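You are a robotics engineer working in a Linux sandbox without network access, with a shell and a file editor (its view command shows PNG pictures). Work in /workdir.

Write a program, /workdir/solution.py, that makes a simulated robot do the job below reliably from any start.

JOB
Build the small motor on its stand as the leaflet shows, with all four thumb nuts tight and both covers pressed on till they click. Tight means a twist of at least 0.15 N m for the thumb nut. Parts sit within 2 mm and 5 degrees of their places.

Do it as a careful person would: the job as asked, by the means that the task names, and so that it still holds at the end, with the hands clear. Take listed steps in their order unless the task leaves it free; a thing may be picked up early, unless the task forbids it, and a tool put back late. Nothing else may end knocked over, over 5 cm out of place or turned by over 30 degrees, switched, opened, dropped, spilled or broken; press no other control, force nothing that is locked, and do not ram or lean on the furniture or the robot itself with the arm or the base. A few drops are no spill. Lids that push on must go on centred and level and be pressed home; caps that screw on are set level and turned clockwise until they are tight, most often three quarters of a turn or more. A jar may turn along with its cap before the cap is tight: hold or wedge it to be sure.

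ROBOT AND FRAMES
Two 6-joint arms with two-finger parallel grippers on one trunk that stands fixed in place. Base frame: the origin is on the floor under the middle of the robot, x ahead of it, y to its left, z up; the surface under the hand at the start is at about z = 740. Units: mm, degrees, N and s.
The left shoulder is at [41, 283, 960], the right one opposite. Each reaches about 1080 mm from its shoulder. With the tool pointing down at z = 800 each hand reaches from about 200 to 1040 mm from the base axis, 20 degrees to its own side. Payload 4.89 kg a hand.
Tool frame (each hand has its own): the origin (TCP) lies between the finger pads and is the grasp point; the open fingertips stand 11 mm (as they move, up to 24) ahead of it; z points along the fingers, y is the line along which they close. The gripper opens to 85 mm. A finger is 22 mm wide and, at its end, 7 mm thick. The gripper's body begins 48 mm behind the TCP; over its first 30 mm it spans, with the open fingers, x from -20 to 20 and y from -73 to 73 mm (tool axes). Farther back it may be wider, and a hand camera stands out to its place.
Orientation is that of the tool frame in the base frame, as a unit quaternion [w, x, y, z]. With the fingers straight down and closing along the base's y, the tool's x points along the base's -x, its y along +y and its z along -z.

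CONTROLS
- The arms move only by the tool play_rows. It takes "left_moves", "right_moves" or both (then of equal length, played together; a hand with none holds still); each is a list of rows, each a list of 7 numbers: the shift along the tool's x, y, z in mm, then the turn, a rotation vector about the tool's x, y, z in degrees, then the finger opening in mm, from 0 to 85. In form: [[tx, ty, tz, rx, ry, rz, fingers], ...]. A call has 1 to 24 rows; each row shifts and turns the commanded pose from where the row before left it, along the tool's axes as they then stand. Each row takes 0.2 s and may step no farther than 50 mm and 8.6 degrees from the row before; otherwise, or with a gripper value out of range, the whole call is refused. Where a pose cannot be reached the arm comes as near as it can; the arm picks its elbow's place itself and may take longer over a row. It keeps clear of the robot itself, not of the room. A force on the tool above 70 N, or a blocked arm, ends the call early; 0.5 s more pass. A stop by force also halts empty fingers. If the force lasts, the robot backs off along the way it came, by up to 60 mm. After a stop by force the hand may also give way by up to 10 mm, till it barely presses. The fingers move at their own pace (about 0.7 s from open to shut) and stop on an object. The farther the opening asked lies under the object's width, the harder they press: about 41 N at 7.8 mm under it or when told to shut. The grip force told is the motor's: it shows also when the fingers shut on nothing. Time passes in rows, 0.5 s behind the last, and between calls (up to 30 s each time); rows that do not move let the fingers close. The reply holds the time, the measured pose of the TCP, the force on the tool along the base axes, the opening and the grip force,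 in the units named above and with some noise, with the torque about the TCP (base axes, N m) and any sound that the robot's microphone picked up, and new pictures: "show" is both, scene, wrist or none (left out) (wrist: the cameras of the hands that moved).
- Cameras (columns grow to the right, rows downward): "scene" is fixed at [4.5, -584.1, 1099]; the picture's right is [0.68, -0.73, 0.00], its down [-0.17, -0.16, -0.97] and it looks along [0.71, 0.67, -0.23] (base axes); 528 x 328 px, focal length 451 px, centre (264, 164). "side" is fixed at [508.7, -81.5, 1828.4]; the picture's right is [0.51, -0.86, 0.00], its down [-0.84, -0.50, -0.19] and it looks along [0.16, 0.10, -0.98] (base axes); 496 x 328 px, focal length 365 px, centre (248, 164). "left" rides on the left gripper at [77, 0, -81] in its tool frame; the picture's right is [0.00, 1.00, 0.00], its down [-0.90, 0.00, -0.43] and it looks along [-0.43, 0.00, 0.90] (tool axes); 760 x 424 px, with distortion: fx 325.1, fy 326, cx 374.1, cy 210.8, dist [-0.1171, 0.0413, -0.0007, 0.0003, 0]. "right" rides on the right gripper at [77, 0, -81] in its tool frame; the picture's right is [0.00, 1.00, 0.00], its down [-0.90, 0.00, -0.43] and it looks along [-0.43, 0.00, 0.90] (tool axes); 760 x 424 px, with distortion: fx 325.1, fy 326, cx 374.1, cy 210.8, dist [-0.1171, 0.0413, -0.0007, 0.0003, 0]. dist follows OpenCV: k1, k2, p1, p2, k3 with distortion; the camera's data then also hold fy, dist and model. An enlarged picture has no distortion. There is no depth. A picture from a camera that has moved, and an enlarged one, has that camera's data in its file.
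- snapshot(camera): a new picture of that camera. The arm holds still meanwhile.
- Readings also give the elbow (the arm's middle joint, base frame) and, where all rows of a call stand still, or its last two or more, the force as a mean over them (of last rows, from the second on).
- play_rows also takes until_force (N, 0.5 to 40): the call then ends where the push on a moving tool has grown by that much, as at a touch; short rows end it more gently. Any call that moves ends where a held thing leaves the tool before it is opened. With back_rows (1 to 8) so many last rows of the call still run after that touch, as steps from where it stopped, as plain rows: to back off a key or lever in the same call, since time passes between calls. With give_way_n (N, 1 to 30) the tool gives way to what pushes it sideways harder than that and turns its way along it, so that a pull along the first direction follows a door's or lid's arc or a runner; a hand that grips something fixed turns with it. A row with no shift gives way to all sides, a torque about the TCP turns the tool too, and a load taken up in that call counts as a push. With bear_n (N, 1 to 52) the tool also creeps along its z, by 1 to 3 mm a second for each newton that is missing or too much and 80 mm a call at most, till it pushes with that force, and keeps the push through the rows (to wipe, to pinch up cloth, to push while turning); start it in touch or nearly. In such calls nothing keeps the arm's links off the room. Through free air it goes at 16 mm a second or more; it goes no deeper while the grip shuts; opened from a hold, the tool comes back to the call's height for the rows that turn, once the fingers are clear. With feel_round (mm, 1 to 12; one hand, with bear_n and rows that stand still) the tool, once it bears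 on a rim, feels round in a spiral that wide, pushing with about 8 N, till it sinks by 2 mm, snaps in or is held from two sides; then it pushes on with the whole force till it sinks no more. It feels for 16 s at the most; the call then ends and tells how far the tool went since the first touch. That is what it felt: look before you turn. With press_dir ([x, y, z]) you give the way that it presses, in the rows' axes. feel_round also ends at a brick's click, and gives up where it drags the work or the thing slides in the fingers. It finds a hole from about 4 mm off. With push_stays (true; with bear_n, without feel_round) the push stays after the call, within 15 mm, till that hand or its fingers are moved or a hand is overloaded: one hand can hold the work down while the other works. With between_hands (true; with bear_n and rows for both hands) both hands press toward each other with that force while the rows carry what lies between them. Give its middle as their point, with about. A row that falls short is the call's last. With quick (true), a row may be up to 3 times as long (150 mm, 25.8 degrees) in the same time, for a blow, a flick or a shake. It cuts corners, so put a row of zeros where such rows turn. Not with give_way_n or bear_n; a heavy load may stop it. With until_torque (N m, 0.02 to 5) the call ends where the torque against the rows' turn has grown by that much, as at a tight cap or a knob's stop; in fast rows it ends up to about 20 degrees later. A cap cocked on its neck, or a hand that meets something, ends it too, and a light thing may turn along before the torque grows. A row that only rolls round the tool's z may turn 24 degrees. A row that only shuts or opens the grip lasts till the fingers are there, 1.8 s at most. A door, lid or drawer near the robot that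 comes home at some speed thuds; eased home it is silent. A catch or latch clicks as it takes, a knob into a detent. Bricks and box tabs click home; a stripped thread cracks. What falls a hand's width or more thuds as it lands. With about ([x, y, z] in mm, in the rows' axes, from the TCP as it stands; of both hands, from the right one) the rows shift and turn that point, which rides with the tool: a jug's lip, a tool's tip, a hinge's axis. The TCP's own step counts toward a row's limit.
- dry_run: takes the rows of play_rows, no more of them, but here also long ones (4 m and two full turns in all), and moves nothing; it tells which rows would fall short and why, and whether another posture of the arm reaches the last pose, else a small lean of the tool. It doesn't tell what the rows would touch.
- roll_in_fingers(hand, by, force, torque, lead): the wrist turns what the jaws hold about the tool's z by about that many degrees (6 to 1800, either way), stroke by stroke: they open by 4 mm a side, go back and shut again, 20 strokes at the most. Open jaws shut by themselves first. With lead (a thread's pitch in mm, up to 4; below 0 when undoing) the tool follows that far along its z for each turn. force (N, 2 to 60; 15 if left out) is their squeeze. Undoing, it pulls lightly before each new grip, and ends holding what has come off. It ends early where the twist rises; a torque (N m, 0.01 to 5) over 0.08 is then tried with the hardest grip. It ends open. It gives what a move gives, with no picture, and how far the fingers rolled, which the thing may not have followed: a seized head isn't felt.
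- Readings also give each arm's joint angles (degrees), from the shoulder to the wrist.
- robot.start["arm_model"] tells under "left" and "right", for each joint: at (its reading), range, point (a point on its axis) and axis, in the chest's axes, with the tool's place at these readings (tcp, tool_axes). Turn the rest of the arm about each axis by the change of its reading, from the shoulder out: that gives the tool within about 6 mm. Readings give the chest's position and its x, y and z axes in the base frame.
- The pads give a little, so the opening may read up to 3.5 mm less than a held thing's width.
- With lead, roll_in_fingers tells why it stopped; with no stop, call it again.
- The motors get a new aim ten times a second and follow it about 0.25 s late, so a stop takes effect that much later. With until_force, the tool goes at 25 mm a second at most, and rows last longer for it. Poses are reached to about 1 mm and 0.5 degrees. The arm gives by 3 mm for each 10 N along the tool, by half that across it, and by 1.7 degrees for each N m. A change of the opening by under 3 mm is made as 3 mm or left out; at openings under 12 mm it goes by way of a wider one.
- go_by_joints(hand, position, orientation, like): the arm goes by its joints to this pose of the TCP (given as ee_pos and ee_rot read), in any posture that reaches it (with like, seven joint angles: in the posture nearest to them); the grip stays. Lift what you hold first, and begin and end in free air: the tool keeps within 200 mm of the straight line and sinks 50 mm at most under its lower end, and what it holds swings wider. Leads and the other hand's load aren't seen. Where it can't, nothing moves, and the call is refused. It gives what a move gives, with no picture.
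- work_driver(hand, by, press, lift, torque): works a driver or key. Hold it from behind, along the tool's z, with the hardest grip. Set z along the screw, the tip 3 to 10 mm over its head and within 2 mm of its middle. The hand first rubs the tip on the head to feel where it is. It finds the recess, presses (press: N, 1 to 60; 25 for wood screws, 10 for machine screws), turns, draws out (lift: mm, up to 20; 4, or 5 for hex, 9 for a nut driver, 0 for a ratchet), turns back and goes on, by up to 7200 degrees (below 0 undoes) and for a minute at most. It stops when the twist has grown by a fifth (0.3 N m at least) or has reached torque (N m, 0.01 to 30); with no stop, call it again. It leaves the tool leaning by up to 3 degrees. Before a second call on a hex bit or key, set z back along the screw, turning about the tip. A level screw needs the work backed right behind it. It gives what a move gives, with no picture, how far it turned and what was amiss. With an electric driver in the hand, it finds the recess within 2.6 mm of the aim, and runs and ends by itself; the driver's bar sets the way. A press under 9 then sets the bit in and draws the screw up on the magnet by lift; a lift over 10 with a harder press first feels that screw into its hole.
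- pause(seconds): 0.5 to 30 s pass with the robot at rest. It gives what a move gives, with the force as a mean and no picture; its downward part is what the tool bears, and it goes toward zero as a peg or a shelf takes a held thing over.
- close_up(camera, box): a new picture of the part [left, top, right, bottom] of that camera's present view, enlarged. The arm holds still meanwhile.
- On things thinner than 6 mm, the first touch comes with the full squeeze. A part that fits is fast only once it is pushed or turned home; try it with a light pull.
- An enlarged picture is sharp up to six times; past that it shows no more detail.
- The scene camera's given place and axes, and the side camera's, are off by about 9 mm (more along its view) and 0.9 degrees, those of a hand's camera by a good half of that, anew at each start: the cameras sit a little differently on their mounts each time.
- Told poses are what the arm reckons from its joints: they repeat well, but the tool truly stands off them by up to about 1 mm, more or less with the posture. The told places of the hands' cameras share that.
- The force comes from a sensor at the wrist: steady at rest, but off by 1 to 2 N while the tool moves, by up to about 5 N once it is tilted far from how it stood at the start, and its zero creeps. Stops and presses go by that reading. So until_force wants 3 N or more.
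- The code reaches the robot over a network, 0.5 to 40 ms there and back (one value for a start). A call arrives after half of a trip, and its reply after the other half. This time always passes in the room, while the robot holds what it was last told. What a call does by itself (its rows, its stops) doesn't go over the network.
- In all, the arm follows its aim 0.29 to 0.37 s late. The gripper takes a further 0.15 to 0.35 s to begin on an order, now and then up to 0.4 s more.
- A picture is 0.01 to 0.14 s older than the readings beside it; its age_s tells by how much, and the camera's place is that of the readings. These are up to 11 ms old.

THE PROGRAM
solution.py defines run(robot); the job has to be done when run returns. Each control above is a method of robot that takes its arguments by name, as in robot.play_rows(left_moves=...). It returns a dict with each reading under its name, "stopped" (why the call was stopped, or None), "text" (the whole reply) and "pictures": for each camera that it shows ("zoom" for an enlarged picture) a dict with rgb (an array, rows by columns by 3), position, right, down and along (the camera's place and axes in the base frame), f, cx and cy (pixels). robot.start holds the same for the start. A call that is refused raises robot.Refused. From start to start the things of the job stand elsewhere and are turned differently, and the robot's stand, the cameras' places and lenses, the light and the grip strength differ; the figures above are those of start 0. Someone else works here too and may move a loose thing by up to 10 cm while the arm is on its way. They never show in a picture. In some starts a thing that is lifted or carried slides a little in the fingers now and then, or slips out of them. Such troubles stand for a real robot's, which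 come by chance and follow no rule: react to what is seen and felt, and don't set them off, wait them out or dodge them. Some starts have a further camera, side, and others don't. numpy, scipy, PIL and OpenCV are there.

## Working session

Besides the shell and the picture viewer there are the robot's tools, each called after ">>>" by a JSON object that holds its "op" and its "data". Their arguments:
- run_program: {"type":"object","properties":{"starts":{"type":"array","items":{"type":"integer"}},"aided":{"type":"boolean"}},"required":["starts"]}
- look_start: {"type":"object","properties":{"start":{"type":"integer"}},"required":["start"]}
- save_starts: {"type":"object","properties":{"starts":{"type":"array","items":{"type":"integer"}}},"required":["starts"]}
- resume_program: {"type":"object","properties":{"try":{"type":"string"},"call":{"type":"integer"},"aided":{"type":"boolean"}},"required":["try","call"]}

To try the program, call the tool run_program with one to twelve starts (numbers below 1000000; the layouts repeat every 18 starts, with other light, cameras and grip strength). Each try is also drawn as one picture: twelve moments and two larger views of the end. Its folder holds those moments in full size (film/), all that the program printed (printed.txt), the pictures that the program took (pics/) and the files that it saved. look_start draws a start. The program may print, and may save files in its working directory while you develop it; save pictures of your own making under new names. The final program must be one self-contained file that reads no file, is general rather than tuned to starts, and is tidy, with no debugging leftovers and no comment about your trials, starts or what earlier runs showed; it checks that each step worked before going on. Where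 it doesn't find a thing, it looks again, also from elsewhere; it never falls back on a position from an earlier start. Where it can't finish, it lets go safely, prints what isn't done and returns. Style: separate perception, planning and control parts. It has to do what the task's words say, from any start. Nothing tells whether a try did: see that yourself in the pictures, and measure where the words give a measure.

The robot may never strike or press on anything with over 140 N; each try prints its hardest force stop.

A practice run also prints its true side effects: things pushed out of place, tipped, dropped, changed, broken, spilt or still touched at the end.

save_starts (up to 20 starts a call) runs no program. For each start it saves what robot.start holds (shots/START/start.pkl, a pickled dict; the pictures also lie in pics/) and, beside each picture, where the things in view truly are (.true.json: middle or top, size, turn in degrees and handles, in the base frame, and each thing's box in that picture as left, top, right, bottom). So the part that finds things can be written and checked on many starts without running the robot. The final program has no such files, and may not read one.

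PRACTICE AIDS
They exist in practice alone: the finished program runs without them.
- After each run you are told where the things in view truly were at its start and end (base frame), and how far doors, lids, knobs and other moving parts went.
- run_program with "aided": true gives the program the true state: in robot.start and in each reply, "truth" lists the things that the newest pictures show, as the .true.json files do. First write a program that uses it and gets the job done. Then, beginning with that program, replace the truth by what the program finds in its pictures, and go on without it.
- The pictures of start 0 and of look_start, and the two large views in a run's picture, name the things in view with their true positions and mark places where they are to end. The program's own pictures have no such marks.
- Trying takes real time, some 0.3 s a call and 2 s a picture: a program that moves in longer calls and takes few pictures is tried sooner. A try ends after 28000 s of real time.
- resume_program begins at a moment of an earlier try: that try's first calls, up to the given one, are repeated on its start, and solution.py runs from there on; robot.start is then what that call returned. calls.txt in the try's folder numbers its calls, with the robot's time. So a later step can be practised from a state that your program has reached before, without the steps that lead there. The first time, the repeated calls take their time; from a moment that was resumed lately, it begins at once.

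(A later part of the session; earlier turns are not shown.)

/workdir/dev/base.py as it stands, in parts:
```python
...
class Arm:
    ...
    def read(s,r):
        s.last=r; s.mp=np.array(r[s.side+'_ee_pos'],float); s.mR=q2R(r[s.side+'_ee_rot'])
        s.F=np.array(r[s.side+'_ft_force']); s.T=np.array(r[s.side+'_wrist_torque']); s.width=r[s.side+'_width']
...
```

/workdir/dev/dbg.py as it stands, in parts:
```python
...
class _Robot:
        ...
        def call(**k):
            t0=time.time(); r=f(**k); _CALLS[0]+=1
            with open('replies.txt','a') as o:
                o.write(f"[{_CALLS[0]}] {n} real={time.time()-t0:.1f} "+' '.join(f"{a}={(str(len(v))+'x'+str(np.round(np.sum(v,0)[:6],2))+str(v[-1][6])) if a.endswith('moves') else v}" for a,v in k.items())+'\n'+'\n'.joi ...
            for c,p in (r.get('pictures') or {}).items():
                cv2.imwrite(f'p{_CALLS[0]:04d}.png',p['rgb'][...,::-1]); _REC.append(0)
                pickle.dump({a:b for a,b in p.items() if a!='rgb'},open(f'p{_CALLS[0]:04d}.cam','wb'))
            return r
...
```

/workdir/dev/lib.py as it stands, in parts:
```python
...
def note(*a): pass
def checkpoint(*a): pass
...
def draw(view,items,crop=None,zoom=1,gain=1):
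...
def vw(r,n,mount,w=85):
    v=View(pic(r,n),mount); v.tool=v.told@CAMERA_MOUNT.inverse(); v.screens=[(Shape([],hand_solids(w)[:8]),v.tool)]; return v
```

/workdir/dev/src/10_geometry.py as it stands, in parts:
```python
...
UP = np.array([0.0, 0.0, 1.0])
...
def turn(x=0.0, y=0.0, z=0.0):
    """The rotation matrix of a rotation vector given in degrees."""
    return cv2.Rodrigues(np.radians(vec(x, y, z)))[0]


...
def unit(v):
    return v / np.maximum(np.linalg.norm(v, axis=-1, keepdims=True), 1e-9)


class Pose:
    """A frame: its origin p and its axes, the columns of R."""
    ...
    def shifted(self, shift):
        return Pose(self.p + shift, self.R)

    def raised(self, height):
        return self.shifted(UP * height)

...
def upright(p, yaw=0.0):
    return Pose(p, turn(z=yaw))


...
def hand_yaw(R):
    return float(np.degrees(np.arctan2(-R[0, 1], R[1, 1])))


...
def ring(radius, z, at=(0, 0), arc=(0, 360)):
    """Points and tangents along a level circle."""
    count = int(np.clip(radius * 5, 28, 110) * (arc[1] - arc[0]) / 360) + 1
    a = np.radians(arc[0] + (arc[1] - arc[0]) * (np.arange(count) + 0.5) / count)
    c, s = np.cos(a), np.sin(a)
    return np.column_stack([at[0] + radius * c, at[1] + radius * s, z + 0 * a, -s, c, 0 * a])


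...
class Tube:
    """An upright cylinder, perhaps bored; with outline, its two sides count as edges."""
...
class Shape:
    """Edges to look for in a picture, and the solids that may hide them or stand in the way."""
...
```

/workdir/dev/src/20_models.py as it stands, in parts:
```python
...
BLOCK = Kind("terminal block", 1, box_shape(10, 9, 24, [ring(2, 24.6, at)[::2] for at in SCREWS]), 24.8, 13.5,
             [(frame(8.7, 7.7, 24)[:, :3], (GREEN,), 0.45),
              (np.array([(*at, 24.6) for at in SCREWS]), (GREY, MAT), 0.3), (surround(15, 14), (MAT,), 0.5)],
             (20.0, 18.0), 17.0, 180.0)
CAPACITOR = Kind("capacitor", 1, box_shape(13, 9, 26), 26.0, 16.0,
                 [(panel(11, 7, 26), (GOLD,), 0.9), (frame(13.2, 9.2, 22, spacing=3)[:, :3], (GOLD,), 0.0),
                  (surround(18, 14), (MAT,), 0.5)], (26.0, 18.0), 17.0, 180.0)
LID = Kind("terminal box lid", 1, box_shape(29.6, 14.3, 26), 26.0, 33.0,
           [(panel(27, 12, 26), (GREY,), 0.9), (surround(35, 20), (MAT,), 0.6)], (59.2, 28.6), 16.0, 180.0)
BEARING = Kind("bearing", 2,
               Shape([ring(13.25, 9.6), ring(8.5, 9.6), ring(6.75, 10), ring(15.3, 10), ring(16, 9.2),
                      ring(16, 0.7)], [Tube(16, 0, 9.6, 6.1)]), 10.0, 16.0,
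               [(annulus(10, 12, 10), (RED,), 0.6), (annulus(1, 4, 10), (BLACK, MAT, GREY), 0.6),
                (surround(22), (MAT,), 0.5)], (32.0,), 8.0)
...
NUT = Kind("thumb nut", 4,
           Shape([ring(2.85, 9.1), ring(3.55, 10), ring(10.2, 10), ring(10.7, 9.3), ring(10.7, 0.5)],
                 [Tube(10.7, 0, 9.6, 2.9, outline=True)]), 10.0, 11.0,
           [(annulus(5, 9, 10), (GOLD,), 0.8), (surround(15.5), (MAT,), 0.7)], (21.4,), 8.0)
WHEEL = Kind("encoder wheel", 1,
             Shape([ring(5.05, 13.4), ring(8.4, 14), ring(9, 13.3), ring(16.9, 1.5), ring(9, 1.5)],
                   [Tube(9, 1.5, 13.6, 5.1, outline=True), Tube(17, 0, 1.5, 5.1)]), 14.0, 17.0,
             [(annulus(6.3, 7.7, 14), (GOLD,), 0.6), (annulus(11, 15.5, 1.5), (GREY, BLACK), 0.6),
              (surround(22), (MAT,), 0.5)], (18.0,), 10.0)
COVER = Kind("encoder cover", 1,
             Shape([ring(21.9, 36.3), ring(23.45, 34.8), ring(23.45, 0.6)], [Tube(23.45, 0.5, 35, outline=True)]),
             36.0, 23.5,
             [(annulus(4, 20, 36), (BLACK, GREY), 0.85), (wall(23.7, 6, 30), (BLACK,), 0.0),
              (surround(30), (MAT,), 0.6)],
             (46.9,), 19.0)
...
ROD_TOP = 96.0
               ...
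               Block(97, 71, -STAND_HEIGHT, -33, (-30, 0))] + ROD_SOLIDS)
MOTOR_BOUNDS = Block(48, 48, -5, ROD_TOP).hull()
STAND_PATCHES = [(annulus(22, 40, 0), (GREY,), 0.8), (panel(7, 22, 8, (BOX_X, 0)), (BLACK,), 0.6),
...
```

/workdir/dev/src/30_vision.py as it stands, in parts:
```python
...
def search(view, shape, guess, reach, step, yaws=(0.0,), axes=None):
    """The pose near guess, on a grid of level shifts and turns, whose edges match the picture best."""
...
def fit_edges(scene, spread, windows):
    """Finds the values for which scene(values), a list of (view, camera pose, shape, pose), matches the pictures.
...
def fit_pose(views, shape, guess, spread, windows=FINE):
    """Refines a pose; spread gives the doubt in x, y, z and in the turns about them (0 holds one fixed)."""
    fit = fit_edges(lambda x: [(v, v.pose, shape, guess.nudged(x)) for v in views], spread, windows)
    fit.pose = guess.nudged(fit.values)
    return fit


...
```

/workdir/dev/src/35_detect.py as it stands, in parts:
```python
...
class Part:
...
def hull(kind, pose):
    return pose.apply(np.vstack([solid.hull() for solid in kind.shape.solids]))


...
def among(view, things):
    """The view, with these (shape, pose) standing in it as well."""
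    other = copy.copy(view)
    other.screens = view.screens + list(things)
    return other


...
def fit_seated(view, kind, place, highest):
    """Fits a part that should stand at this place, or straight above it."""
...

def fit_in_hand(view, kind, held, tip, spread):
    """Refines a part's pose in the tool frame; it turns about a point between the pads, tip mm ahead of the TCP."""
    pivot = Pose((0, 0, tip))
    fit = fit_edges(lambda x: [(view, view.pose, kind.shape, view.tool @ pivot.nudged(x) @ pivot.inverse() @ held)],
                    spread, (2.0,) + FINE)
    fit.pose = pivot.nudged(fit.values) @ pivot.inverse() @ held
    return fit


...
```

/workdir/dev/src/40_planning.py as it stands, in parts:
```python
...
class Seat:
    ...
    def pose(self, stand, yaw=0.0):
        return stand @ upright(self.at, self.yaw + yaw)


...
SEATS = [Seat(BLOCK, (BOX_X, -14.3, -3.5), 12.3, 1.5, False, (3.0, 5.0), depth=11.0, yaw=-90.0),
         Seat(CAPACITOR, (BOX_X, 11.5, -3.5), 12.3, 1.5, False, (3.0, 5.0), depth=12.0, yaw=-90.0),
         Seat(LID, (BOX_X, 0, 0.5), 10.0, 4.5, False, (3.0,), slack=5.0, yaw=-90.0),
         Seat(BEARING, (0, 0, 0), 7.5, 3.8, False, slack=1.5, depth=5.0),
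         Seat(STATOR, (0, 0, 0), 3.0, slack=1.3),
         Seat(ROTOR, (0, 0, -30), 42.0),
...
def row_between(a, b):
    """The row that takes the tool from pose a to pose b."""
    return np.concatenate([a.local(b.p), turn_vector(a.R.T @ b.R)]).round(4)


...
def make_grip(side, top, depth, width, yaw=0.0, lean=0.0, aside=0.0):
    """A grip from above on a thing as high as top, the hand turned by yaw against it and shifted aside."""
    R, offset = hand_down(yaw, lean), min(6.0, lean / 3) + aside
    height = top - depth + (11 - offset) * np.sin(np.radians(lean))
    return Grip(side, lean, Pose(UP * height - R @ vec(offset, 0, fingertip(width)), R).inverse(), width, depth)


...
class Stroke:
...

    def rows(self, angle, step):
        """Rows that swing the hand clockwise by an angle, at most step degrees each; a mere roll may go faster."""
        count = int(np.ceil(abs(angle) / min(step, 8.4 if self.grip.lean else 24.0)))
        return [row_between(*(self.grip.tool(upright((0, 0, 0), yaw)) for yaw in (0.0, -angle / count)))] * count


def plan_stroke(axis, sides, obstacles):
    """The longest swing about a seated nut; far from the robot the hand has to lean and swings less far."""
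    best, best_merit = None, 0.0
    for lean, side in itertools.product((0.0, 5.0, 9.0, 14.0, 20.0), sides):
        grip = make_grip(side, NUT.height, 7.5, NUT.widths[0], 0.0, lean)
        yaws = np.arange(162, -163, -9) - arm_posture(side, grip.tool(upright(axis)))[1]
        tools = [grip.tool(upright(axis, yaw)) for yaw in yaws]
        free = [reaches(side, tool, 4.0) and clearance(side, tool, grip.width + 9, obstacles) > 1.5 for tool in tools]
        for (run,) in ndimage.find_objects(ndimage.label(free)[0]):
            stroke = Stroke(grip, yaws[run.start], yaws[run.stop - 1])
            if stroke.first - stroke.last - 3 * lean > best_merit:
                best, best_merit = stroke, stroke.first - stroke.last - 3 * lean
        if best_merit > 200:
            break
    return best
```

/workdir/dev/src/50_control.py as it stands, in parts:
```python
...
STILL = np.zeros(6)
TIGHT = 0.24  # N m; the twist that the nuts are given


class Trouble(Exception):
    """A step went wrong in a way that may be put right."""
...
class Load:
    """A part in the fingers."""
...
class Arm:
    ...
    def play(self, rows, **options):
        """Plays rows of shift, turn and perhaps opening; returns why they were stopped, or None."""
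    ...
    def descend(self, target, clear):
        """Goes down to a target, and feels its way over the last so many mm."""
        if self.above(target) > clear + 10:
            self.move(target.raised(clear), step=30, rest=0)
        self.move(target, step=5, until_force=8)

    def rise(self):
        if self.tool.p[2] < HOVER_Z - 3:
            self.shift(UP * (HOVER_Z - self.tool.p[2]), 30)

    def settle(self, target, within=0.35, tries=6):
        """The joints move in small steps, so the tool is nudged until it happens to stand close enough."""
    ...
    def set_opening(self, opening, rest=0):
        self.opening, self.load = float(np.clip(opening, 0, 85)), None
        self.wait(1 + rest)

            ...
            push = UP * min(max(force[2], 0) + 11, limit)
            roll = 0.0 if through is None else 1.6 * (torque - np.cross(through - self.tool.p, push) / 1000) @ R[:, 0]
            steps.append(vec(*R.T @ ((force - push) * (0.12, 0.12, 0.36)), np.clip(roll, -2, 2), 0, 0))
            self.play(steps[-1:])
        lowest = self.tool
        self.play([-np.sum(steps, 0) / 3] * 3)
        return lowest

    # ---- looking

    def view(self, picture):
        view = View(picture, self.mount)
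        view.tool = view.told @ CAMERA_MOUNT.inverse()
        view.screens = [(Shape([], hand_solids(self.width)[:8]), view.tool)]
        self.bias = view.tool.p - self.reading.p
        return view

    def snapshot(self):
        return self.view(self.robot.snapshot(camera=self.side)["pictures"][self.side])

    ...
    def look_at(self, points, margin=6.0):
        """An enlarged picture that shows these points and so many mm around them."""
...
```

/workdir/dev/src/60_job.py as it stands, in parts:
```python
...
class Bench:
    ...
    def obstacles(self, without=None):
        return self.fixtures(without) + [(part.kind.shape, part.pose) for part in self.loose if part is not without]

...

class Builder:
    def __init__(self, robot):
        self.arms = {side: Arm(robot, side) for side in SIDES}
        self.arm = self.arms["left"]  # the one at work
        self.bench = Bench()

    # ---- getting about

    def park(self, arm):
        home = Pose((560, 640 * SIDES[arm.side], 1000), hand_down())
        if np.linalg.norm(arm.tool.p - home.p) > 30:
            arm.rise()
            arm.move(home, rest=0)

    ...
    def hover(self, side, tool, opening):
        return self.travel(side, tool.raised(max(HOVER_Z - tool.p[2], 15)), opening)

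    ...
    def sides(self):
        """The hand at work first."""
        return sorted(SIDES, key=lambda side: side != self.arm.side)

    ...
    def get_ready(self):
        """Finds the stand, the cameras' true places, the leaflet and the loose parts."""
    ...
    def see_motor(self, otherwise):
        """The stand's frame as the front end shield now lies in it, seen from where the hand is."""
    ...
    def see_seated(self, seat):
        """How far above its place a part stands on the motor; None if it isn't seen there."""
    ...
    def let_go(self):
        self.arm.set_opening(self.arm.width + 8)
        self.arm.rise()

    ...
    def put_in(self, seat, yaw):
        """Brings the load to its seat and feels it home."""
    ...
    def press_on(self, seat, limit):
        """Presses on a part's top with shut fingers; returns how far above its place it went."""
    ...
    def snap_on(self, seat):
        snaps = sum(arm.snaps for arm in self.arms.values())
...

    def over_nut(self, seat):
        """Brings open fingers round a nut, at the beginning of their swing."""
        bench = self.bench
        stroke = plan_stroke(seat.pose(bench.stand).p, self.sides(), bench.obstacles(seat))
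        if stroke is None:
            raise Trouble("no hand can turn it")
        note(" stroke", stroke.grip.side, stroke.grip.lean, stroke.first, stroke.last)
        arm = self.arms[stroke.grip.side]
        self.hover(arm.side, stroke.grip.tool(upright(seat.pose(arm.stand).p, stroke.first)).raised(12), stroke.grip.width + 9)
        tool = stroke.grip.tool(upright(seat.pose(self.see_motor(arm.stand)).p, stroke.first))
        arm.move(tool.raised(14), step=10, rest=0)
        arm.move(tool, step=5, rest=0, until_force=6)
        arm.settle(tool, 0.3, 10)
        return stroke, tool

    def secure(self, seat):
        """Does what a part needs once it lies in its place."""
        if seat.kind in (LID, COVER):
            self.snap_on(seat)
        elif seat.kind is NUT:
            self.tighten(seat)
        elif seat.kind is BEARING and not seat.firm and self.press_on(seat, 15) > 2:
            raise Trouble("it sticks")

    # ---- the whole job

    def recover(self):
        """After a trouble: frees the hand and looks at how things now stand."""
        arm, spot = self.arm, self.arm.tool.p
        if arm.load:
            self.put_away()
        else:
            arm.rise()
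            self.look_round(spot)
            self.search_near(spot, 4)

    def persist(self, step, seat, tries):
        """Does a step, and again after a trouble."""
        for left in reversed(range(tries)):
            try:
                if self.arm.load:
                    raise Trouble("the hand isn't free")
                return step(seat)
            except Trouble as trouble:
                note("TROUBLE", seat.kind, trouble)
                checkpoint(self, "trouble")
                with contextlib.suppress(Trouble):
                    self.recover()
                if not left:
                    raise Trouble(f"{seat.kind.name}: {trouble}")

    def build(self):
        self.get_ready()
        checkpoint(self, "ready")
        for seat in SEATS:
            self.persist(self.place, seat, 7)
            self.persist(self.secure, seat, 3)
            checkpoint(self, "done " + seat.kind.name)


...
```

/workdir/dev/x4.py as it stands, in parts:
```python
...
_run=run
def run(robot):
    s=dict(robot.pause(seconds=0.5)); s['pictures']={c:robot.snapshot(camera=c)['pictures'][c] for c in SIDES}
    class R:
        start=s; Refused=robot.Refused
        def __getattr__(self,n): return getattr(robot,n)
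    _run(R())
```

>>> {"op": "resume_program", "data": {"try": "016_start10", "call": 242}}

```text
start 10: the program ran to its end; ended at 476 s after 102 calls; force stops 0; side effects: none; picture: runs/018_start10/film.png
truly, at the start (base frame, mm): ball bearing middle [762.0, 310.0, 745.0], turned -147.0 degrees; finned stator middle [785.0, 464.0, 772.0], turned 0.0 degrees; motor rotor middle [668.0, 211.0, 806.0], turned -114.0 degrees; ball bearing middle [538.0, 87.0, 745.0], turned 91.0 degrees; rear end shield middle [870.0, -288.0, 751.0], turned -106.0 degrees; spacer sleeve middle [599.0, 178.0, 746.0], turned 72.0 degrees; spacer sleeve middle [525.0, -341.0, 746.0], turned -48.0 degrees; spacer sleeve middle [559.0, -139.0, 746.0], turned -82.0 degrees; spacer sleeve middle [643.0, -151.0, 746.0], turned -43.0 degrees; encoder wheel middle [727.0, -128.0, 747.0], turned -109.0 degrees; run capacitor middle [647.0, 354.0, 753.0], turned -33.0 degrees; terminal block middle [495.0, 132.0, 752.0], turned 43.0 degrees; thumb nut middle [580.0, -94.0, 745.0], turned 51.0 degrees; thumb nut middle [819.0, 131.0, 745.0], turned -119.0 degrees; thumb nut middle [655.0, -240.0, 745.0], turned 28.0 degrees; thumb nut middle [648.0, -101.0, 745.0], turned -140.0 degrees
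truly, at the end (base frame, mm): ball bearing middle [701.0, 50.0, 854.0], turned -71.0 degrees; finned stator middle [700.0, 50.0, 816.0], turned 0.0 degrees; motor rotor middle [700.0, 51.0, 820.0], turned -113.0 degrees; rear end shield middle [701.0, 50.0, 858.0], turned -90.0 degrees; spacer sleeve middle [735.0, 86.0, 862.0], turned 72.0 degrees; spacer sleeve middle [736.0, 15.0, 864.0], turned -47.0 degrees; spacer sleeve middle [665.0, 85.0, 864.0], turned -129.0 degrees; spacer sleeve middle [665.0, 15.0, 866.0], turned -43.0 degrees; encoder wheel middle [727.0, -128.0, 747.0], turned -109.0 degrees; run capacitor middle [647.0, 354.0, 753.0], turned -33.0 degrees; terminal block middle [495.0, 132.0, 752.0], turned 43.0 degrees; thumb nut middle [735.0, 85.0, 873.0], turned -37.0 degrees; thumb nut middle [819.0, 131.0, 745.0], turned -119.0 degrees; thumb nut middle [655.0, -240.0, 745.0], turned 28.0 degrees; thumb nut middle [648.0, -101.0, 745.0], turned -140.0 degrees; encoder cover middle [695.0, -400.0, 758.0], turned -22.0 degrees
```

```bash
cd /workdir; cat runs/018_start10/log.txt | cut -c1-200
```

```text
[2] gripped [ 0.18 -0.   -0.01  0.    0.    0.  ] 0.92
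[3]  load [ 0.01 -0.01 -0.01  0.   -0.01  0.  ] 0.90 181
[3]  load, wide <[ 7.28  0.01 -1.45] r[ 0.   2.2 -0. ]> 0.37 120
[4]  motor [ 0.12  0.09  0.37  0.    0.   -0.06] 0.69 524
[6]    stage 9.50 [-0.09 -0.22  9.13] [-0.4  0.2  0.7]
[7]    stage 7.40 [ 0.01 -0.12  6.93] [-0.3  0.1  0.5]
[8]    touch 4.00 [-0.09  0.28  4.23] [-0.7  0.   1.2]
[8] home True
[11]  motor [0.   0.11 0.28 0.   0.   0.02] 0.72 544
[12]  seated [-0.16 -0.1   4.39] 0.00 0.81 219
[12]  stroke left 0.00 145.79 -178.21
[14]  motor [ 0.38 -0.03 -0.17  0.    0.    0.09] 0.60 563
[17] start t [ 0.07 -0.15 -0.39] 145.70 F [-0.3  0.   0.4] M [ 0.01 -0.04 -0.01] w 29.70
[18] nut at [ 0.2  -0.16  4.72] 0.88
[19] shut t [-0.47  0.26  1.23] 145.70 F [-2.2 -2.3  2.5] M [ 0.02 -0.05  0.02] w 22.00
[20] third 0 None t [-0.47  0.26  0.93] 37.70 F [-2.1 -2.8  0.7] M [-0.01 -0.09  0.01] w 22.00
[21] third 0 None t [-0.37  0.26  0.73] -69.96 F [-2.  -2.4  0.9] M [-0.02 -0.03  0.  ] w 22.00
[22] third 0 None t [-0.67  0.26  0.43] -178.40 F [-2.8 -2.7  1.1] M [ 0.07 -0.01  0.01] w 22.00
[23] nut at [0.1  0.09 3.88] 0.86
[24] back t [-0.52  0.2   0.29] 145.81 F [-0.7 -0.3  0.7] M [ 0.02 -0.08  0.03] w 22.00
[25] third 1 None t [-0.52  0.2   0.09] 38.03 F [-0.6  0.1  0.6] M [ 0.   -0.04  0.02] w 22.00
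[26] third 1 None t [-0.52  0.2  -0.21] -70.05 F [-0.2  0.4  0.7] M [-0.06 -0.06  0.01] w 22.00
[27] third 1 None t [-0.52  0.2  -0.41] -178.17 F [-0.5 -0.2 -1.7] M [-0.04 -0.07 -0.03] w 22.00
[28] nut at [0.1  0.25 2.88] 0.79
[29] back t [0.2  0.55 2.07] 145.81 F [-0.9  0.3  2.5] M [-0.03 -0.08 -0.01] w 21.60
[30] stroke 2 None t [0.3  0.65 1.37] -178.28 F [-0.3  0.2  3.7] M [-0.04 -0.08  0.01] w 21.60
[31] nut at [0.12 0.27 2.12] 0.84
[32] back t [-0.26  0.24  0.63] 145.56 F [-0.5  0.2  0.3] M [-0.04 -0.05  0.01] w 21.10
[33] stroke 3 None t [-0.36  0.04 -0.37] -178.05 F [-0.2  0.1 -1.8] M [-0.02 -0.07 -0.04] w 21.10
[34] nut at [0.11 0.23 1.72] 0.86
[35] back t [-0.12  0.35  2.29] 146.03 F [-0.7  0.1  2.7] M [ 0.02 -0.08  0.  ] w 21.60
[36] stroke 4 None t [-0.12  0.55  1.39] -178.17 F [-0.2  0.6  3.5] M [ 0.   -0.05  0.  ] w 21.60
[37] nut at [0.13 0.31 0.85] 0.87
[38] back t [-0.46  0.46  1.04] 145.92 F [-0.8  0.1  0.3] M [-0.02 -0.11  0.  ] w 22.00
[39] step 1644.00 t [-0.36  0.56  1.04] 122.00 F [0.  0.5 0.5] M [-0.04 -0.04  0.01] w 22.00
[40] step 1668.00 t [-0.26  0.66  0.94] 97.87 F [-0.4  0.5  0.2] M [-0.05 -0.12  0.01] w 22.00
[41] step 1692.00 t [-0.06  0.66  0.94] 73.74 F [-0.4  0.3  0.3] M [-0.03 -0.11  0.02] w 22.00
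[42] step 1716.00 t [-0.06  0.56  0.84] 49.80 F [-1.4  0.3  0.9] M [-0.09 -0.14  0.  ] w 22.00
[43] step 1740.00 t [0.04 0.56 0.74] 25.77 F [-0.3 -0.2  0.2] M [-0.01 -0.1   0.02] w 22.00
[44] step 1764.00 t [0.04 0.46 0.74] 1.95 F [-0.6  0.   0.3] M [-0.08 -0.1   0.01] w 22.00
[45] step 1788.00 t [-0.26  0.16  0.84] -22.15 F [-0.9  0.5  0.1] M [-0.06 -0.16  0.01] w 22.00
[46] step 1812.00 t [-0.36  0.16  0.84] -45.90 F [-0.7  0.1  0.5] M [-0.06 -0.07  0.  ] w 22.00
[47] step 1836.00 t [-0.46 -0.04  0.74] -70.30 F [-1.1  0.2  0.6] M [ 0.01 -0.1   0.  ] w 22.00
[48] step 1860.00 t [-0.56  0.06  0.74] -94.13 F [-1.   0.1  0. ] M [-0.02 -0.09  0.02] w 22.00
[49] step 1884.00 t [-0.56  0.06  0.64] -117.99 F [-1.3  0.9  0.2] M [-0.11 -0.14  0.  ] w 22.00
[50] step 1908.00 t [-0.76  0.06  0.64] -142.55 F [-2.4 -1.8  0.5] M [-0.02 -0.04  0.01] w 22.00
[51] step 1932.00 t [-0.76  0.16  0.54] -166.11 F [-1.   0.6  0.3] M [-0.08 -0.11  0.01] w 22.00
[52] back t [-0.66  0.36  0.94] 145.70 F [-0.7  0.6  0.2] M [-0.07 -0.13 -0.01] w 21.10
[53] step 1956.00 t [-0.56  0.46  0.94] 122.00 F [-0.8  0.2 -0.1] M [-0.02 -0.15  0.  ] w 21.10
[54] step 1980.00 t [-0.46  0.46  0.84] 98.03 F [-0.2  0.5  0.3] M [-0.05 -0.08  0.01] w 21.10
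[55] step 2004.00 t [-0.56  0.46  0.74] 73.90 F [-0.7  0.3  0.7] M [-0.1  -0.03  0.03] w 21.10
[56] step 2028.00 t [-0.46  0.46  0.74] 49.69 F [-0.3  0.2 -0.1] M [-0.05 -0.05  0.  ] w 21.10
[57] step 2052.00 t [-0.36  0.36  0.64] 26.02 F [-0.5  0.3  0.2] M [-0.07 -0.13  0.02] w 21.10
[58] step 2076.00 t [-0.26  0.36  0.64] 1.83 F [-0.5  0.2  0.4] M [-0.07 -0.1  -0.01] w 21.10
[59] step 2100.00 t [-0.36  0.26  0.54] -22.15 F [-0.3  0.4  0.2] M [-0.07 -0.02  0.01] w 21.10
[60] step 2124.00 t [-0.36  0.16  0.54] -46.05 F [-0.8  0.2  0.4] M [-0.05 -0.1   0.02] w 21.10
[61] step 2148.00 t [-0.46  0.06  0.44] -70.30 F [-0.9  0.1  0. ] M [-0.1  -0.03  0.03] w 21.10
[62] step 2172.00 t [-0.56  0.06  0.44] -94.13 F [-1.5  0.7  0.3] M [-0.1  -0.16  0.06] w 21.10
[63] step 2175.00 t [-0.56  0.06  0.44] -97.13 F [-0.6  0.1  0.4] M [ 0.   -0.09  0.06] w 21.10
[64] step 2178.00 t [-0.56  0.06  0.44] -99.98 F [-0.5  0.3  0.5] M [-0.04 -0.09  0.06] w 21.10
[65] step 2181.00 t [-0.56  0.06  0.34] -103.07 F [-0.4  0.4  0.1] M [-0.03 -0.05  0.04] w 21.10
[66] step 2184.00 t [-0.56  0.06  0.34] -106.10 F [-0.9  0.6 -0.1] M [-0.09 -0.11  0.05] w 21.10
[67] step 2187.00 t [-0.56  0.06  0.34] -108.80 F [-0.2  0.7  0.2] M [-0.12 -0.06  0.08] w 21.10
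[68] step 2190.00 t [-0.56  0.06  0.34] -112.02 F [-0.5  0.7 -0.2] M [-0.1  -0.05  0.02] w 21.10
[69] step 2193.00 t [-0.56  0.16  0.34] -114.91 F [-0.9  0.3 -2.3] M [-0.05 -0.1   0.05] w 21.10
[70] step 2196.00 t [-0.56  0.16  0.34] -117.99 F [-1.1  0.5 -3.3] M [-0.08 -0.12  0.09] w 21.10
[71] step 2199.00 t [-0.56  0.16  0.34] -120.92 F [-1.2  0.1 -3.4] M [-0.03 -0.13  0.06] w 21.10
[72] step 2202.00 t [-0.46  0.16  0.44] -124.05 F [-1.   0.3 -2.5] M [-0.03 -0.07  0.07] w 21.10
[73] step 2205.00 t [-0.66  0.06  0.44] -126.92 F [-1.2  0.  -2.4] M [-0.03  0.01  0.08] w 21.10
[74] step 2208.00 t [-0.66  0.06  0.44] -129.95 F [-1.3  0.2 -0.6] M [-0.02 -0.09  0.06] w 21.10
[75] step 2211.00 t [-0.66  0.06  0.44] -133.23 F [-0.9  0.2  0. ] M [-0.01 -0.09  0.1 ] w 21.10
[76] step 2214.00 t [-0.66  0.06  0.44] -135.95 F [-0.6  0.2  0.2] M [-0.03 -0.05  0.09] w 21.10
[77] step 2217.00 t [-0.66  0.16  0.44] -139.25 F [-0.6  0.5  0.3] M [-0.06 -0.08  0.09] w 21.10
[78] step 2220.00 t [-0.66  0.16  0.44] -141.93 F [-1.3  0.5 -0.1] M [-0.09 -0.16  0.09] w 21.10
[79] step 2223.00 t [-0.66  0.16  0.44] -144.98 F [-0.5  0.8 -0.2] M [-0.11 -0.04  0.09] w 21.10
[80] step 2226.00 t [-0.66  0.16  0.44] -147.95 F [-1.3  0.5  0.1] M [-0.1  -0.14  0.09] w 21.10
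[81] step 2229.00 t [-0.56  0.16  0.44] -151.04 F [-1.1  0.5 -0.1] M [-0.03 -0.13  0.12] w 21.10
[82] step 2232.00 t [-0.56  0.16  0.44] -153.87 F [-0.7  0.5  0. ] M [-0.08 -0.08  0.12] w 21.10
[83] step 2235.00 t [-0.56  0.16  0.44] -157.04 F [-1.2  0.5  0.3] M [-0.04 -0.16  0.09] w 21.10
[84] step 2238.00 t [-0.56  0.16  0.44] -159.85 F [-1.  -0.1 -0.4] M [-0.01 -0.14  0.09] w 21.10
[85] step 2241.00 t [-0.46  0.26  0.44] -162.86 F [-0.6  0.2  0.1] M [-0.03 -0.07  0.08] w 21.10
[86] step 2244.00 t [-0.46  0.26  0.44] -165.75 F [-0.6  0.8  0. ] M [-0.11 -0.08  0.1 ] w 21.10
[87] step 2247.00 t [-0.46  0.26  0.44] -168.75 F [-0.5  0.3 -0.1] M [ 0.03 -0.08  0.11] w 21.60
[88] step 2250.00 t [-0.36  0.26  0.54] -171.86 F [-0.8  0.4  0.4] M [-0.01 -0.12  0.11] w 21.60
[89] rest t [-0.36  0.26  0.54] -171.98 F [-0.9  0.2  0.2] M [-0.03 -0.1   0.05] w 21.60
[90] nut at [ 0.12  0.47 -0.5 ] 0.86
[91] back t [-0.34  0.7   1.72] 145.81 F [-0.8  0.4  2.4] M [-0.03 -0.06 -0.01] w 22.00
[92] retighten slow None t [-0.14  1.2   0.82] 86.03 F [-0.5  0.7  0.1] M [-0.09 -0.11  0.12] w 21.60
[95] retighten fast stopped in row 2 (left hand): the torque grew by the amount asked; the commanded pose is now the measured one t [-0.04  1.1   0.82] 83.68 F [0.2 0.  0.1] M [-0.04 -0.02 -0.18] w 21
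[98]  motor [0.65 0.45 1.08 0.   0.   0.06] 0.52 540
[99]  seated [-0.53 -0.16 -1.55] 0.00 0.82 203
[99] END real 1190.72 cpu 4.83
```

```bash
cd /workdir/dev; cat > t_nut.py <<'E'
from lib import *
mount=Pose((0.05,4.46,-1.24),turn(-0.23,-0.32,0.16)); stand=upright((700.12,49.21,783.22),-0.05)
place=SEATS[12].pose(stand)
TIP=Shape([ring(1.6,ROD_TOP-0.2-83.6)],[Tube(1.6,0,ROD_TOP-83.6-0.3)])
ims=[]
for n,ang in ((12,0),(18,0),(23,324),(28,648),(31,972),(34,1296),(37,1620),(90,2250),(99,2312)):
    v=vw('018',n,mount,30 if n in(12,18,99) else 21.6)
    f=fit_seated(v,NUT,place,7); h=f.pose.p[2]-place.p[2]; base=f.pose.raised(-h)
    vt=among(v,[(NUT.shape,f.pose)])
    t=fit_pose([vt],TIP,search(vt,TIP,base,1.0,0.2)[0],(0.02,0.02,3,0,0,0) if 0 else (1,1,0,0,0,0),(0.6,0.4,0.3))
    g=fit_edges(lambda x:[(v,v.pose,NUT.shape,f.pose.shifted((x[0],x[1],x[2]))),(vt,v.pose,TIP,t.pose.shifted((x[0]+f.pose.p[0]-t.pose.p[0],x[1]+f.pose.p[1]-t.pose.p[1],0)))],(1,1,2),(1.0,0.6,0.4,0.3,0.3))
    print(n,ang,'expect',round(4.4-ang/450,2),'simple',round(h,2),'tip off',t.pose.p-base.p,round(t.support,2),t.count,'joint',round(h+g.values[2],2),g.values[:2])
    ims.append(cv2.resize(draw(v,[(NUT.shape,f.pose),(TIP,t.pose)],crop=30),(420,380)))
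cv2.imwrite('/workdir/v/m.png',np.vstack([np.hstack(ims[i:i+3]) for i in (0,3,6)]))
E
python t_nut.py
```

```text
12 0 expect 4.4 simple 4.57 tip off [-0.16  0.01  0.  ] 1.0 29 joint 4.96 [-0.18 -0.02]
18 0 expect 4.4 simple 4.72 tip off [ 0.07 -0.05  0.  ] 1.0 29 joint 4.93 [ 0.11 -0.06]
23 324 expect 3.68 simple 3.9 tip off [ 0.19 -0.01  0.  ] 1.0 29 joint 4.22 [0.19 0.01]
28 648 expect 2.96 simple 2.88 tip off [0.38 0.04 0.  ] 1.0 29 joint 3.49 [0.38 0.05]
31 972 expect 2.24 simple 2.12 tip off [0.36 0.04 0.  ] 1.0 29 joint 2.67 [0.36 0.02]
34 1296 expect 1.52 simple 1.72 tip off [0.07 0.   0.  ] 1.0 29 joint 1.92 [0.09 0.  ]
37 1620 expect 0.8 simple 0.85 tip off [0.22 0.03 0.  ] 1.0 29 joint 1.19 [0.23 0.02]
90 2250 expect -0.6 simple -0.5 tip off [0.2  0.02 0.  ] 1.0 29 joint -0.16 [0.21 0.05]
99 2312 expect -0.74 simple 0.24 tip off [-0.13  0.26  0.  ] 0.59 29 joint 0.09 [0.   0.07]
```

View /workdir/v/m.png

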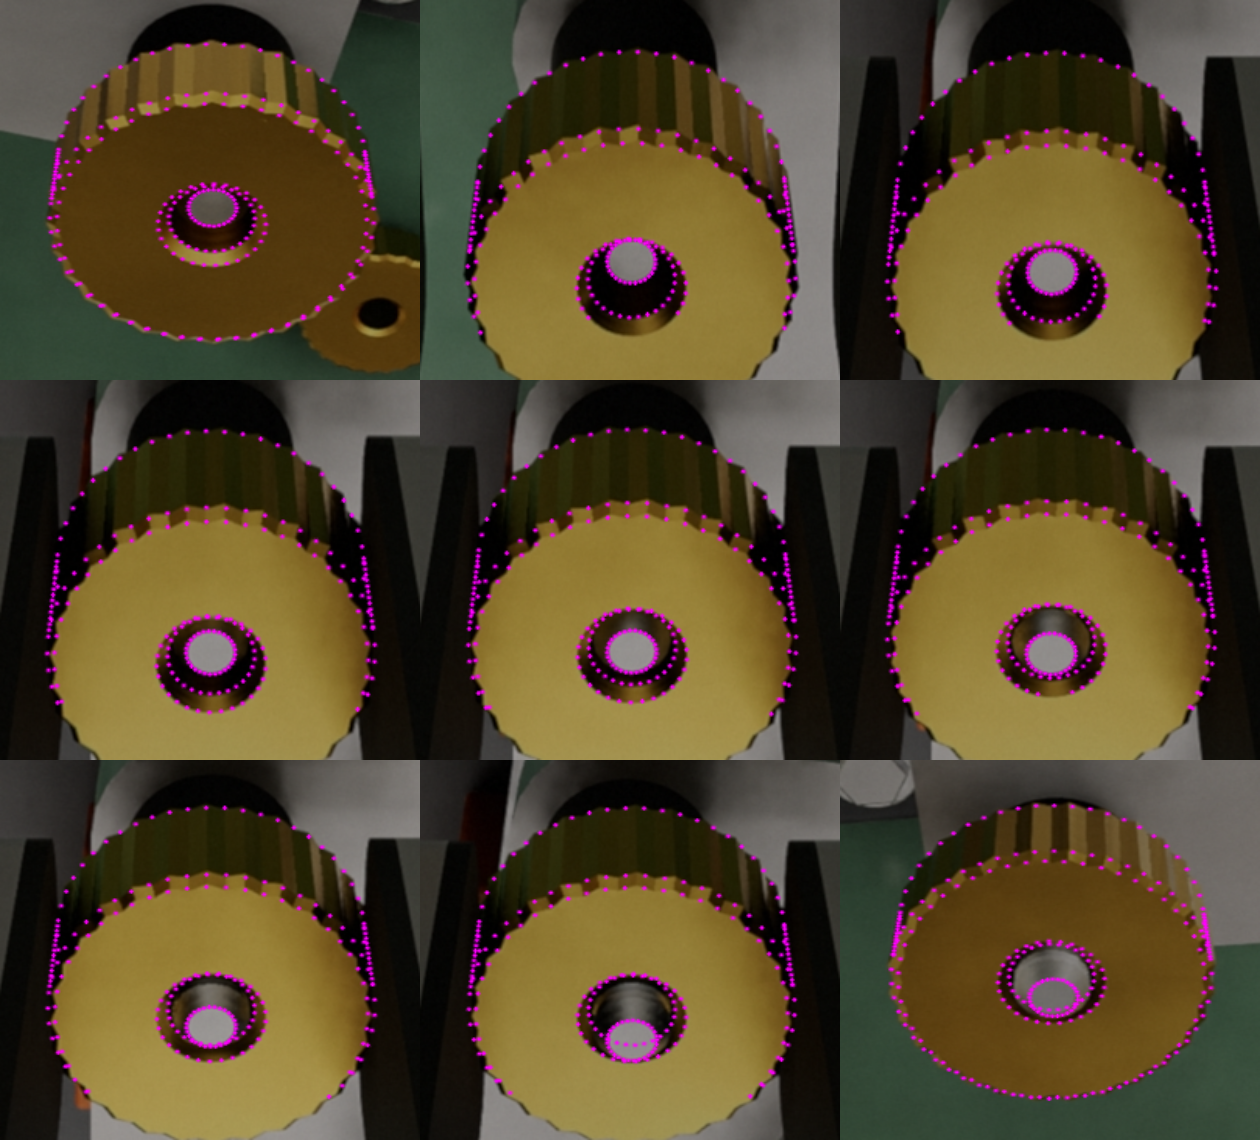

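```bash
cd /workdir
python - <<'E'
p='/workdir/dev/src/50_control.py'; s=open(p).read()
s=s.replace('''TIGHT = 0.24  # N m; the twist that the nuts are given
''','')
s=s.replace('''    # ---- looking
''','''    def screw(self, stroke, angle, step, twist):
        """Turns a nut clockwise with a light grip, swing by swing; returns whether the twist grew by so many N m."""
        shut, wide = stroke.grip.width - 3.5, self.opening
        for swing in stroke.swings(angle, step):
            self.set_opening(shut)
            yaw = hand_yaw(self.tool.R)
            stopped = self.play(stroke.rows(swing, step), until_torque=twist)
            note("   swing", swing, "went", (yaw - hand_yaw(self.tool.R) + 10) % 360 - 10, stopped and stopped[:14], self.force, self.torque, self.width)
            if abs(self.width - stroke.grip.width) > 3:
                self.set_opening(wide)
                raise Trouble("the fingers missed it")
            if stopped:
                self.play(stroke.rows(3.0, step))
                note("   on", self.force, self.torque)
                self.set_opening(wide)
                return "torque" in stopped
            self.opening = wide
            self.play([STILL] + stroke.rows(-swing, 24.0))
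        return False

    # ---- looking
''')
open(p,'w').write(s)
p='/workdir/dev/src/40_planning.py'; s=open(p).read()
a=s.index('    def rows(self, angle, step):'); b=s.index('def plan_stroke')
s=s[:a]+'''    def pace(self, step):
        """The degrees a row; only a mere roll may go fast."""
        return min(step, 8.4 if self.grip.lean else 24.0)

    def swings(self, angle, step):
        """An angle in equal swings, each of which fits into one call."""
        count = int(np.ceil(angle / min(self.first - self.last - 4, 23 * self.pace(step))))
        return [angle / count] * count

    def rows(self, angle, step):
        """Rows that swing the hand clockwise by an angle."""
        count = int(np.ceil(abs(angle) / self.pace(step)))
        return [row_between(*(self.grip.tool(upright((0, 0, 0), yaw)) for yaw in (0.0, -angle / count)))] * count


'''+s[b:]
open(p,'w').write(s)
p='/workdir/dev/src/20_models.py'; s=open(p).read()
s=s.replace('MOTOR_BOUNDS =','''ROD_TIP = Shape([ring(1.6, 12.0 - 0.2)], [Tube(1.6, 0, 11.5)])  # in the frame of a nut that is home
PITCH = 0.8
MOTOR_BOUNDS =''')
open(p,'w').write(s)
p='/workdir/dev/src/35_detect.py'; s=open(p).read()
a=s.index('def fit_in_hand')
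s=s[:a]+'''def nut_gap(view, place):
    """How far a nut is from bearing, by how its top lies against the tip of its rod; None if that isn't clear."""
    nut = fit_seated(view, NUT, place, 8.0)
    height, behind = nut.pose.p[2] - place.p[2], among(view, [(NUT.shape, nut.pose)])
    foot = nut.pose.raised(-height)
    tip = fit_pose([behind], ROD_TIP, search(behind, ROD_TIP, foot, 1.2, 0.2)[0], (1, 1, 0, 0, 0, 0), (0.6, 0.4, 0.3))
    rays = unit(nut.pose.p + UP * NUT.height - view.pose.p)
    along = unit(rays[:2])
    gap = height + (tip.pose.p - foot.p)[:2] @ along * rays[2] / np.hypot(*rays[:2])
    note(" nut", height, nut.support, tip.pose.p - foot.p, tip.support, "gap", gap)
    return gap if nut.support > 0.5 and tip.support > 0.7 and abs(gap - height) < 1.6 else None


'''+s[a:]
open(p,'w').write(s)
p='/workdir/dev/src/60_job.py'; s=open(p).read()
a=s.index('    def over_nut(self'); b=s.index('    # ---- the whole job')
s=s[:a]+'''    def over_nut(self, seat):
        """Brings open fingers round a nut, at the beginning of their swing."""
        bench = self.bench
        stroke = plan_stroke(seat.pose(bench.stand).p, self.sides(), bench.obstacles(seat))
        if stroke is None:
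            raise Trouble("no hand can turn it")
        note(" stroke", stroke.grip.side, stroke.grip.lean, stroke.first, stroke.last)
        grip, stand = stroke.grip, self.arms[stroke.grip.side].stand
        arm = self.hover(grip.side, grip.tool(upright(seat.pose(stand).p, stroke.first)).raised(12), grip.width + 9)
        place = seat.pose(self.see_motor(stand))
        tool = grip.tool(upright(place.p, stroke.first))
        arm.descend(tool, 14)
        arm.settle(tool, 0.3, 8)
        return stroke, place

    def run_down(self, seat):
        """Turns a nut down till it nearly bears; one that bore alone would tip the end shield."""
        (stroke, place), gap = self.over_nut(seat), NUT_TRAVEL
        for _ in range(3):
            bears = self.arm.screw(stroke, 360 * (gap - 0.35) / PITCH, 24.0, 0.12)
            seen = nut_gap(self.arm.look_at(hull(NUT, place.raised(1)), 8), place.raised(0.4))
            if bears or seen is None or seen < 0.75:
                break
            gap = min(seen, NUT_TRAVEL)
        self.arm.rise()
        if seen is not None and seen > 1.5:
            raise Trouble("it doesn't run down its thread")

    def tighten(self, seat, twist, step):
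        stroke, place = self.over_nut(seat)
        tight = self.arm.screw(stroke, 1000.0, step, twist)
        nut_gap(self.arm.look_at(hull(NUT, place), 8), place.raised(0.4))
        self.arm.rise()
        if not tight:
            raise Trouble("it doesn't get tight")

    def secure(self, seat):
        """Does what a part needs once it lies in its place."""
        if seat.kind in (LID, COVER):
            self.snap_on(seat)
        elif seat.kind is NUT:
            self.run_down(seat)
        elif seat.kind is BEARING and not seat.firm and self.press_on(seat, 15) > 2:
            raise Trouble("it sticks")

'''+s[b:]
s=s.replace('''    def persist(self, step, seat, tries):''','''    def persist(self, tries, step, seat, *details):''').replace('return step(seat)','return step(seat, *details)')
a=s.index('    def build(self):'); b=s.index('def run(robot)')
s=s[:a]+'''    def fit(self, seat):
        self.persist(7, self.place, seat)
        self.persist(3, self.secure, seat)
        if seat is NUT_SEATS[-1]:
            checkpoint(self, "nuts down")
            for (twist, step), nut in itertools.product(ROUNDS, NUT_SEATS):
                self.persist(2, self.tighten, nut, twist, step)
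        checkpoint(self, "done " + seat.kind.name)

    def build(self):
        self.get_ready()
        checkpoint(self, "ready")
        for seat in SEATS:
            self.fit(seat)


'''+s[b:]
s=s.replace('''

class Builder:''','''NUT_SEATS = [seat for seat in SEATS if seat.kind is NUT]
NUT_TRAVEL = 4.5  # from the start of its thread to where a nut bears
ROUNDS = [(0.12, 10.0), (0.25, 5.0)]  # the nuts are tightened crosswise: N m, and degrees a row


class Builder:''')
open(p,'w').write(s)
E
cat > dev/x5.py <<'E'
def main(b):
    # nuts, wheel and cover, from 016_start10 call 242
    bench=b.bench; arm=b.arm; r=b.arms['right']
    arm.mount=Pose((0.05,4.46,-1.24),turn(-0.23,-0.32,0.16)); arm.stand=bench.stand=upright((700.12,49.21,783.22),-0.05)
    r.mount=Pose((1.26,3.88,6.08),turn(-0.23,-0.58,-0.01)); r.stand=upright((700.2,49.61,784.82),0.1)
    bench.leaflet=upright((909,146,740),3.5); bench.post=upright((770,239,740))
    bench.loose=[Part(k,upright((x,y,740),yaw),1) for k,x,y,yaw in [(WHEEL,727,-128,0),(CAPACITOR,647,354,-33),(BLOCK,495,132,43),(NUT,819,131,0),(NUT,655,-240,0),(NUT,648,-101,0),(COVER,695,-400,0),(LID,496,335,0)]]
    arm.opening=0.0
    arm.snapshot()
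    bench.fitted=SEATS[3:12]; seat=SEATS[12]
    grip=make_grip('left',10,8,21.4); goal=upright(seat.pose(arm.stand).p,hand_yaw(arm.tool.R))
    grip.held=Pose(grip.held.p+(-0.56-0.17,0,-0.4),grip.held.R)
    arm.load=Load(NUT,grip,goal,grip.held,0.9)
    b.put_in(seat,goal.yaw-arm.stand.yaw)
    bench.fitted.append(seat); b.let_go(); b.see_seated(seat)
    b.secure(seat)
    ROUNDS.append((0.25,5.0))
    for seat in SEATS[13:]: b.fit(seat)
    for a in b.arms.values(): b.park(a)
E
sed -n '/^_run=run/,$p' dev/x4.py >> dev/x5.py; python dev/build.py x5; cd dev; cat > /tmp/t.py <<'E'
import sys; sys.path.insert(0,'/workdir/dev')
from lib import *
mount=Pose((0.05,4.46,-1.24),turn(-0.23,-0.32,0.16)); stand=upright((700.12,49.21,783.22),-0.05)
place=SEATS[12].pose(stand).raised(0.4)
for n in (12,18,23,28,31,34,37,90,99): print(n,nut_gap(vw('018',n,mount,30 if n in(12,18,99) else 21.6),place))
E
python /tmp/t.py
```

```text
12 4.469952068852333
18 4.423570520896405
23 3.7452456103257856
28 2.989047057928502
31 2.220109119792393
34 1.4128095180241713
37 0.7573015586711529
90 -0.6296634820549242
99 None
```

>>> {"op": "resume_program", "data": {"try": "016_start10", "call": 242}}

```text
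start 10: the program ran to its end; ended at 1062 s after 468 calls; force stops 0; side effects: none; picture: runs/019_start10/film.png
truly, at the start (base frame, mm): ball bearing middle [762.0, 310.0, 745.0], turned -147.0 degrees; finned stator middle [785.0, 464.0, 772.0], turned 0.0 degrees; motor rotor middle [668.0, 211.0, 806.0], turned -114.0 degrees; ball bearing middle [538.0, 87.0, 745.0], turned 91.0 degrees; rear end shield middle [870.0, -288.0, 751.0], turned -106.0 degrees; spacer sleeve middle [599.0, 178.0, 746.0], turned 72.0 degrees; spacer sleeve middle [525.0, -341.0, 746.0], turned -48.0 degrees; spacer sleeve middle [559.0, -139.0, 746.0], turned -82.0 degrees; spacer sleeve middle [643.0, -151.0, 746.0], turned -43.0 degrees; encoder wheel middle [727.0, -128.0, 747.0], turned -109.0 degrees; run capacitor middle [647.0, 354.0, 753.0], turned -33.0 degrees; terminal block middle [495.0, 132.0, 752.0], turned 43.0 degrees; thumb nut middle [580.0, -94.0, 745.0], turned 51.0 degrees; thumb nut middle [819.0, 131.0, 745.0], turned -119.0 degrees; thumb nut middle [655.0, -240.0, 745.0], turned 28.0 degrees; thumb nut middle [648.0, -101.0, 745.0], turned -140.0 degrees
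truly, at the end (base frame, mm): ball bearing middle [700.0, 50.0, 854.0], turned -71.0 degrees; finned stator middle [700.0, 50.0, 816.0], turned 0.0 degrees; motor rotor middle [700.0, 50.0, 820.0], turned -114.0 degrees; rear end shield middle [700.0, 50.0, 856.0], turned -91.0 degrees; spacer sleeve middle [735.0, 84.0, 862.0], turned 71.0 degrees; spacer sleeve middle [735.0, 15.0, 862.0], turned -48.0 degrees; spacer sleeve middle [666.0, 86.0, 862.0], turned -130.0 degrees; spacer sleeve middle [664.0, 16.0, 862.0], turned -44.0 degrees; encoder wheel middle [700.0, 50.0, 876.0], turned -110.0 degrees; run capacitor middle [647.0, 354.0, 753.0], turned -33.0 degrees; terminal block middle [495.0, 132.0, 752.0], turned 43.0 degrees; thumb nut middle [735.0, 85.0, 873.0], turned 42.0 degrees; thumb nut middle [665.0, 85.0, 873.0], turned -138.0 degrees; thumb nut middle [665.0, 15.0, 873.0], turned 24.0 degrees; thumb nut middle [735.0, 15.0, 873.0], turned -176.0 degrees; encoder cover middle [700.0, 50.0, 874.0], turned -23.0 degrees
```

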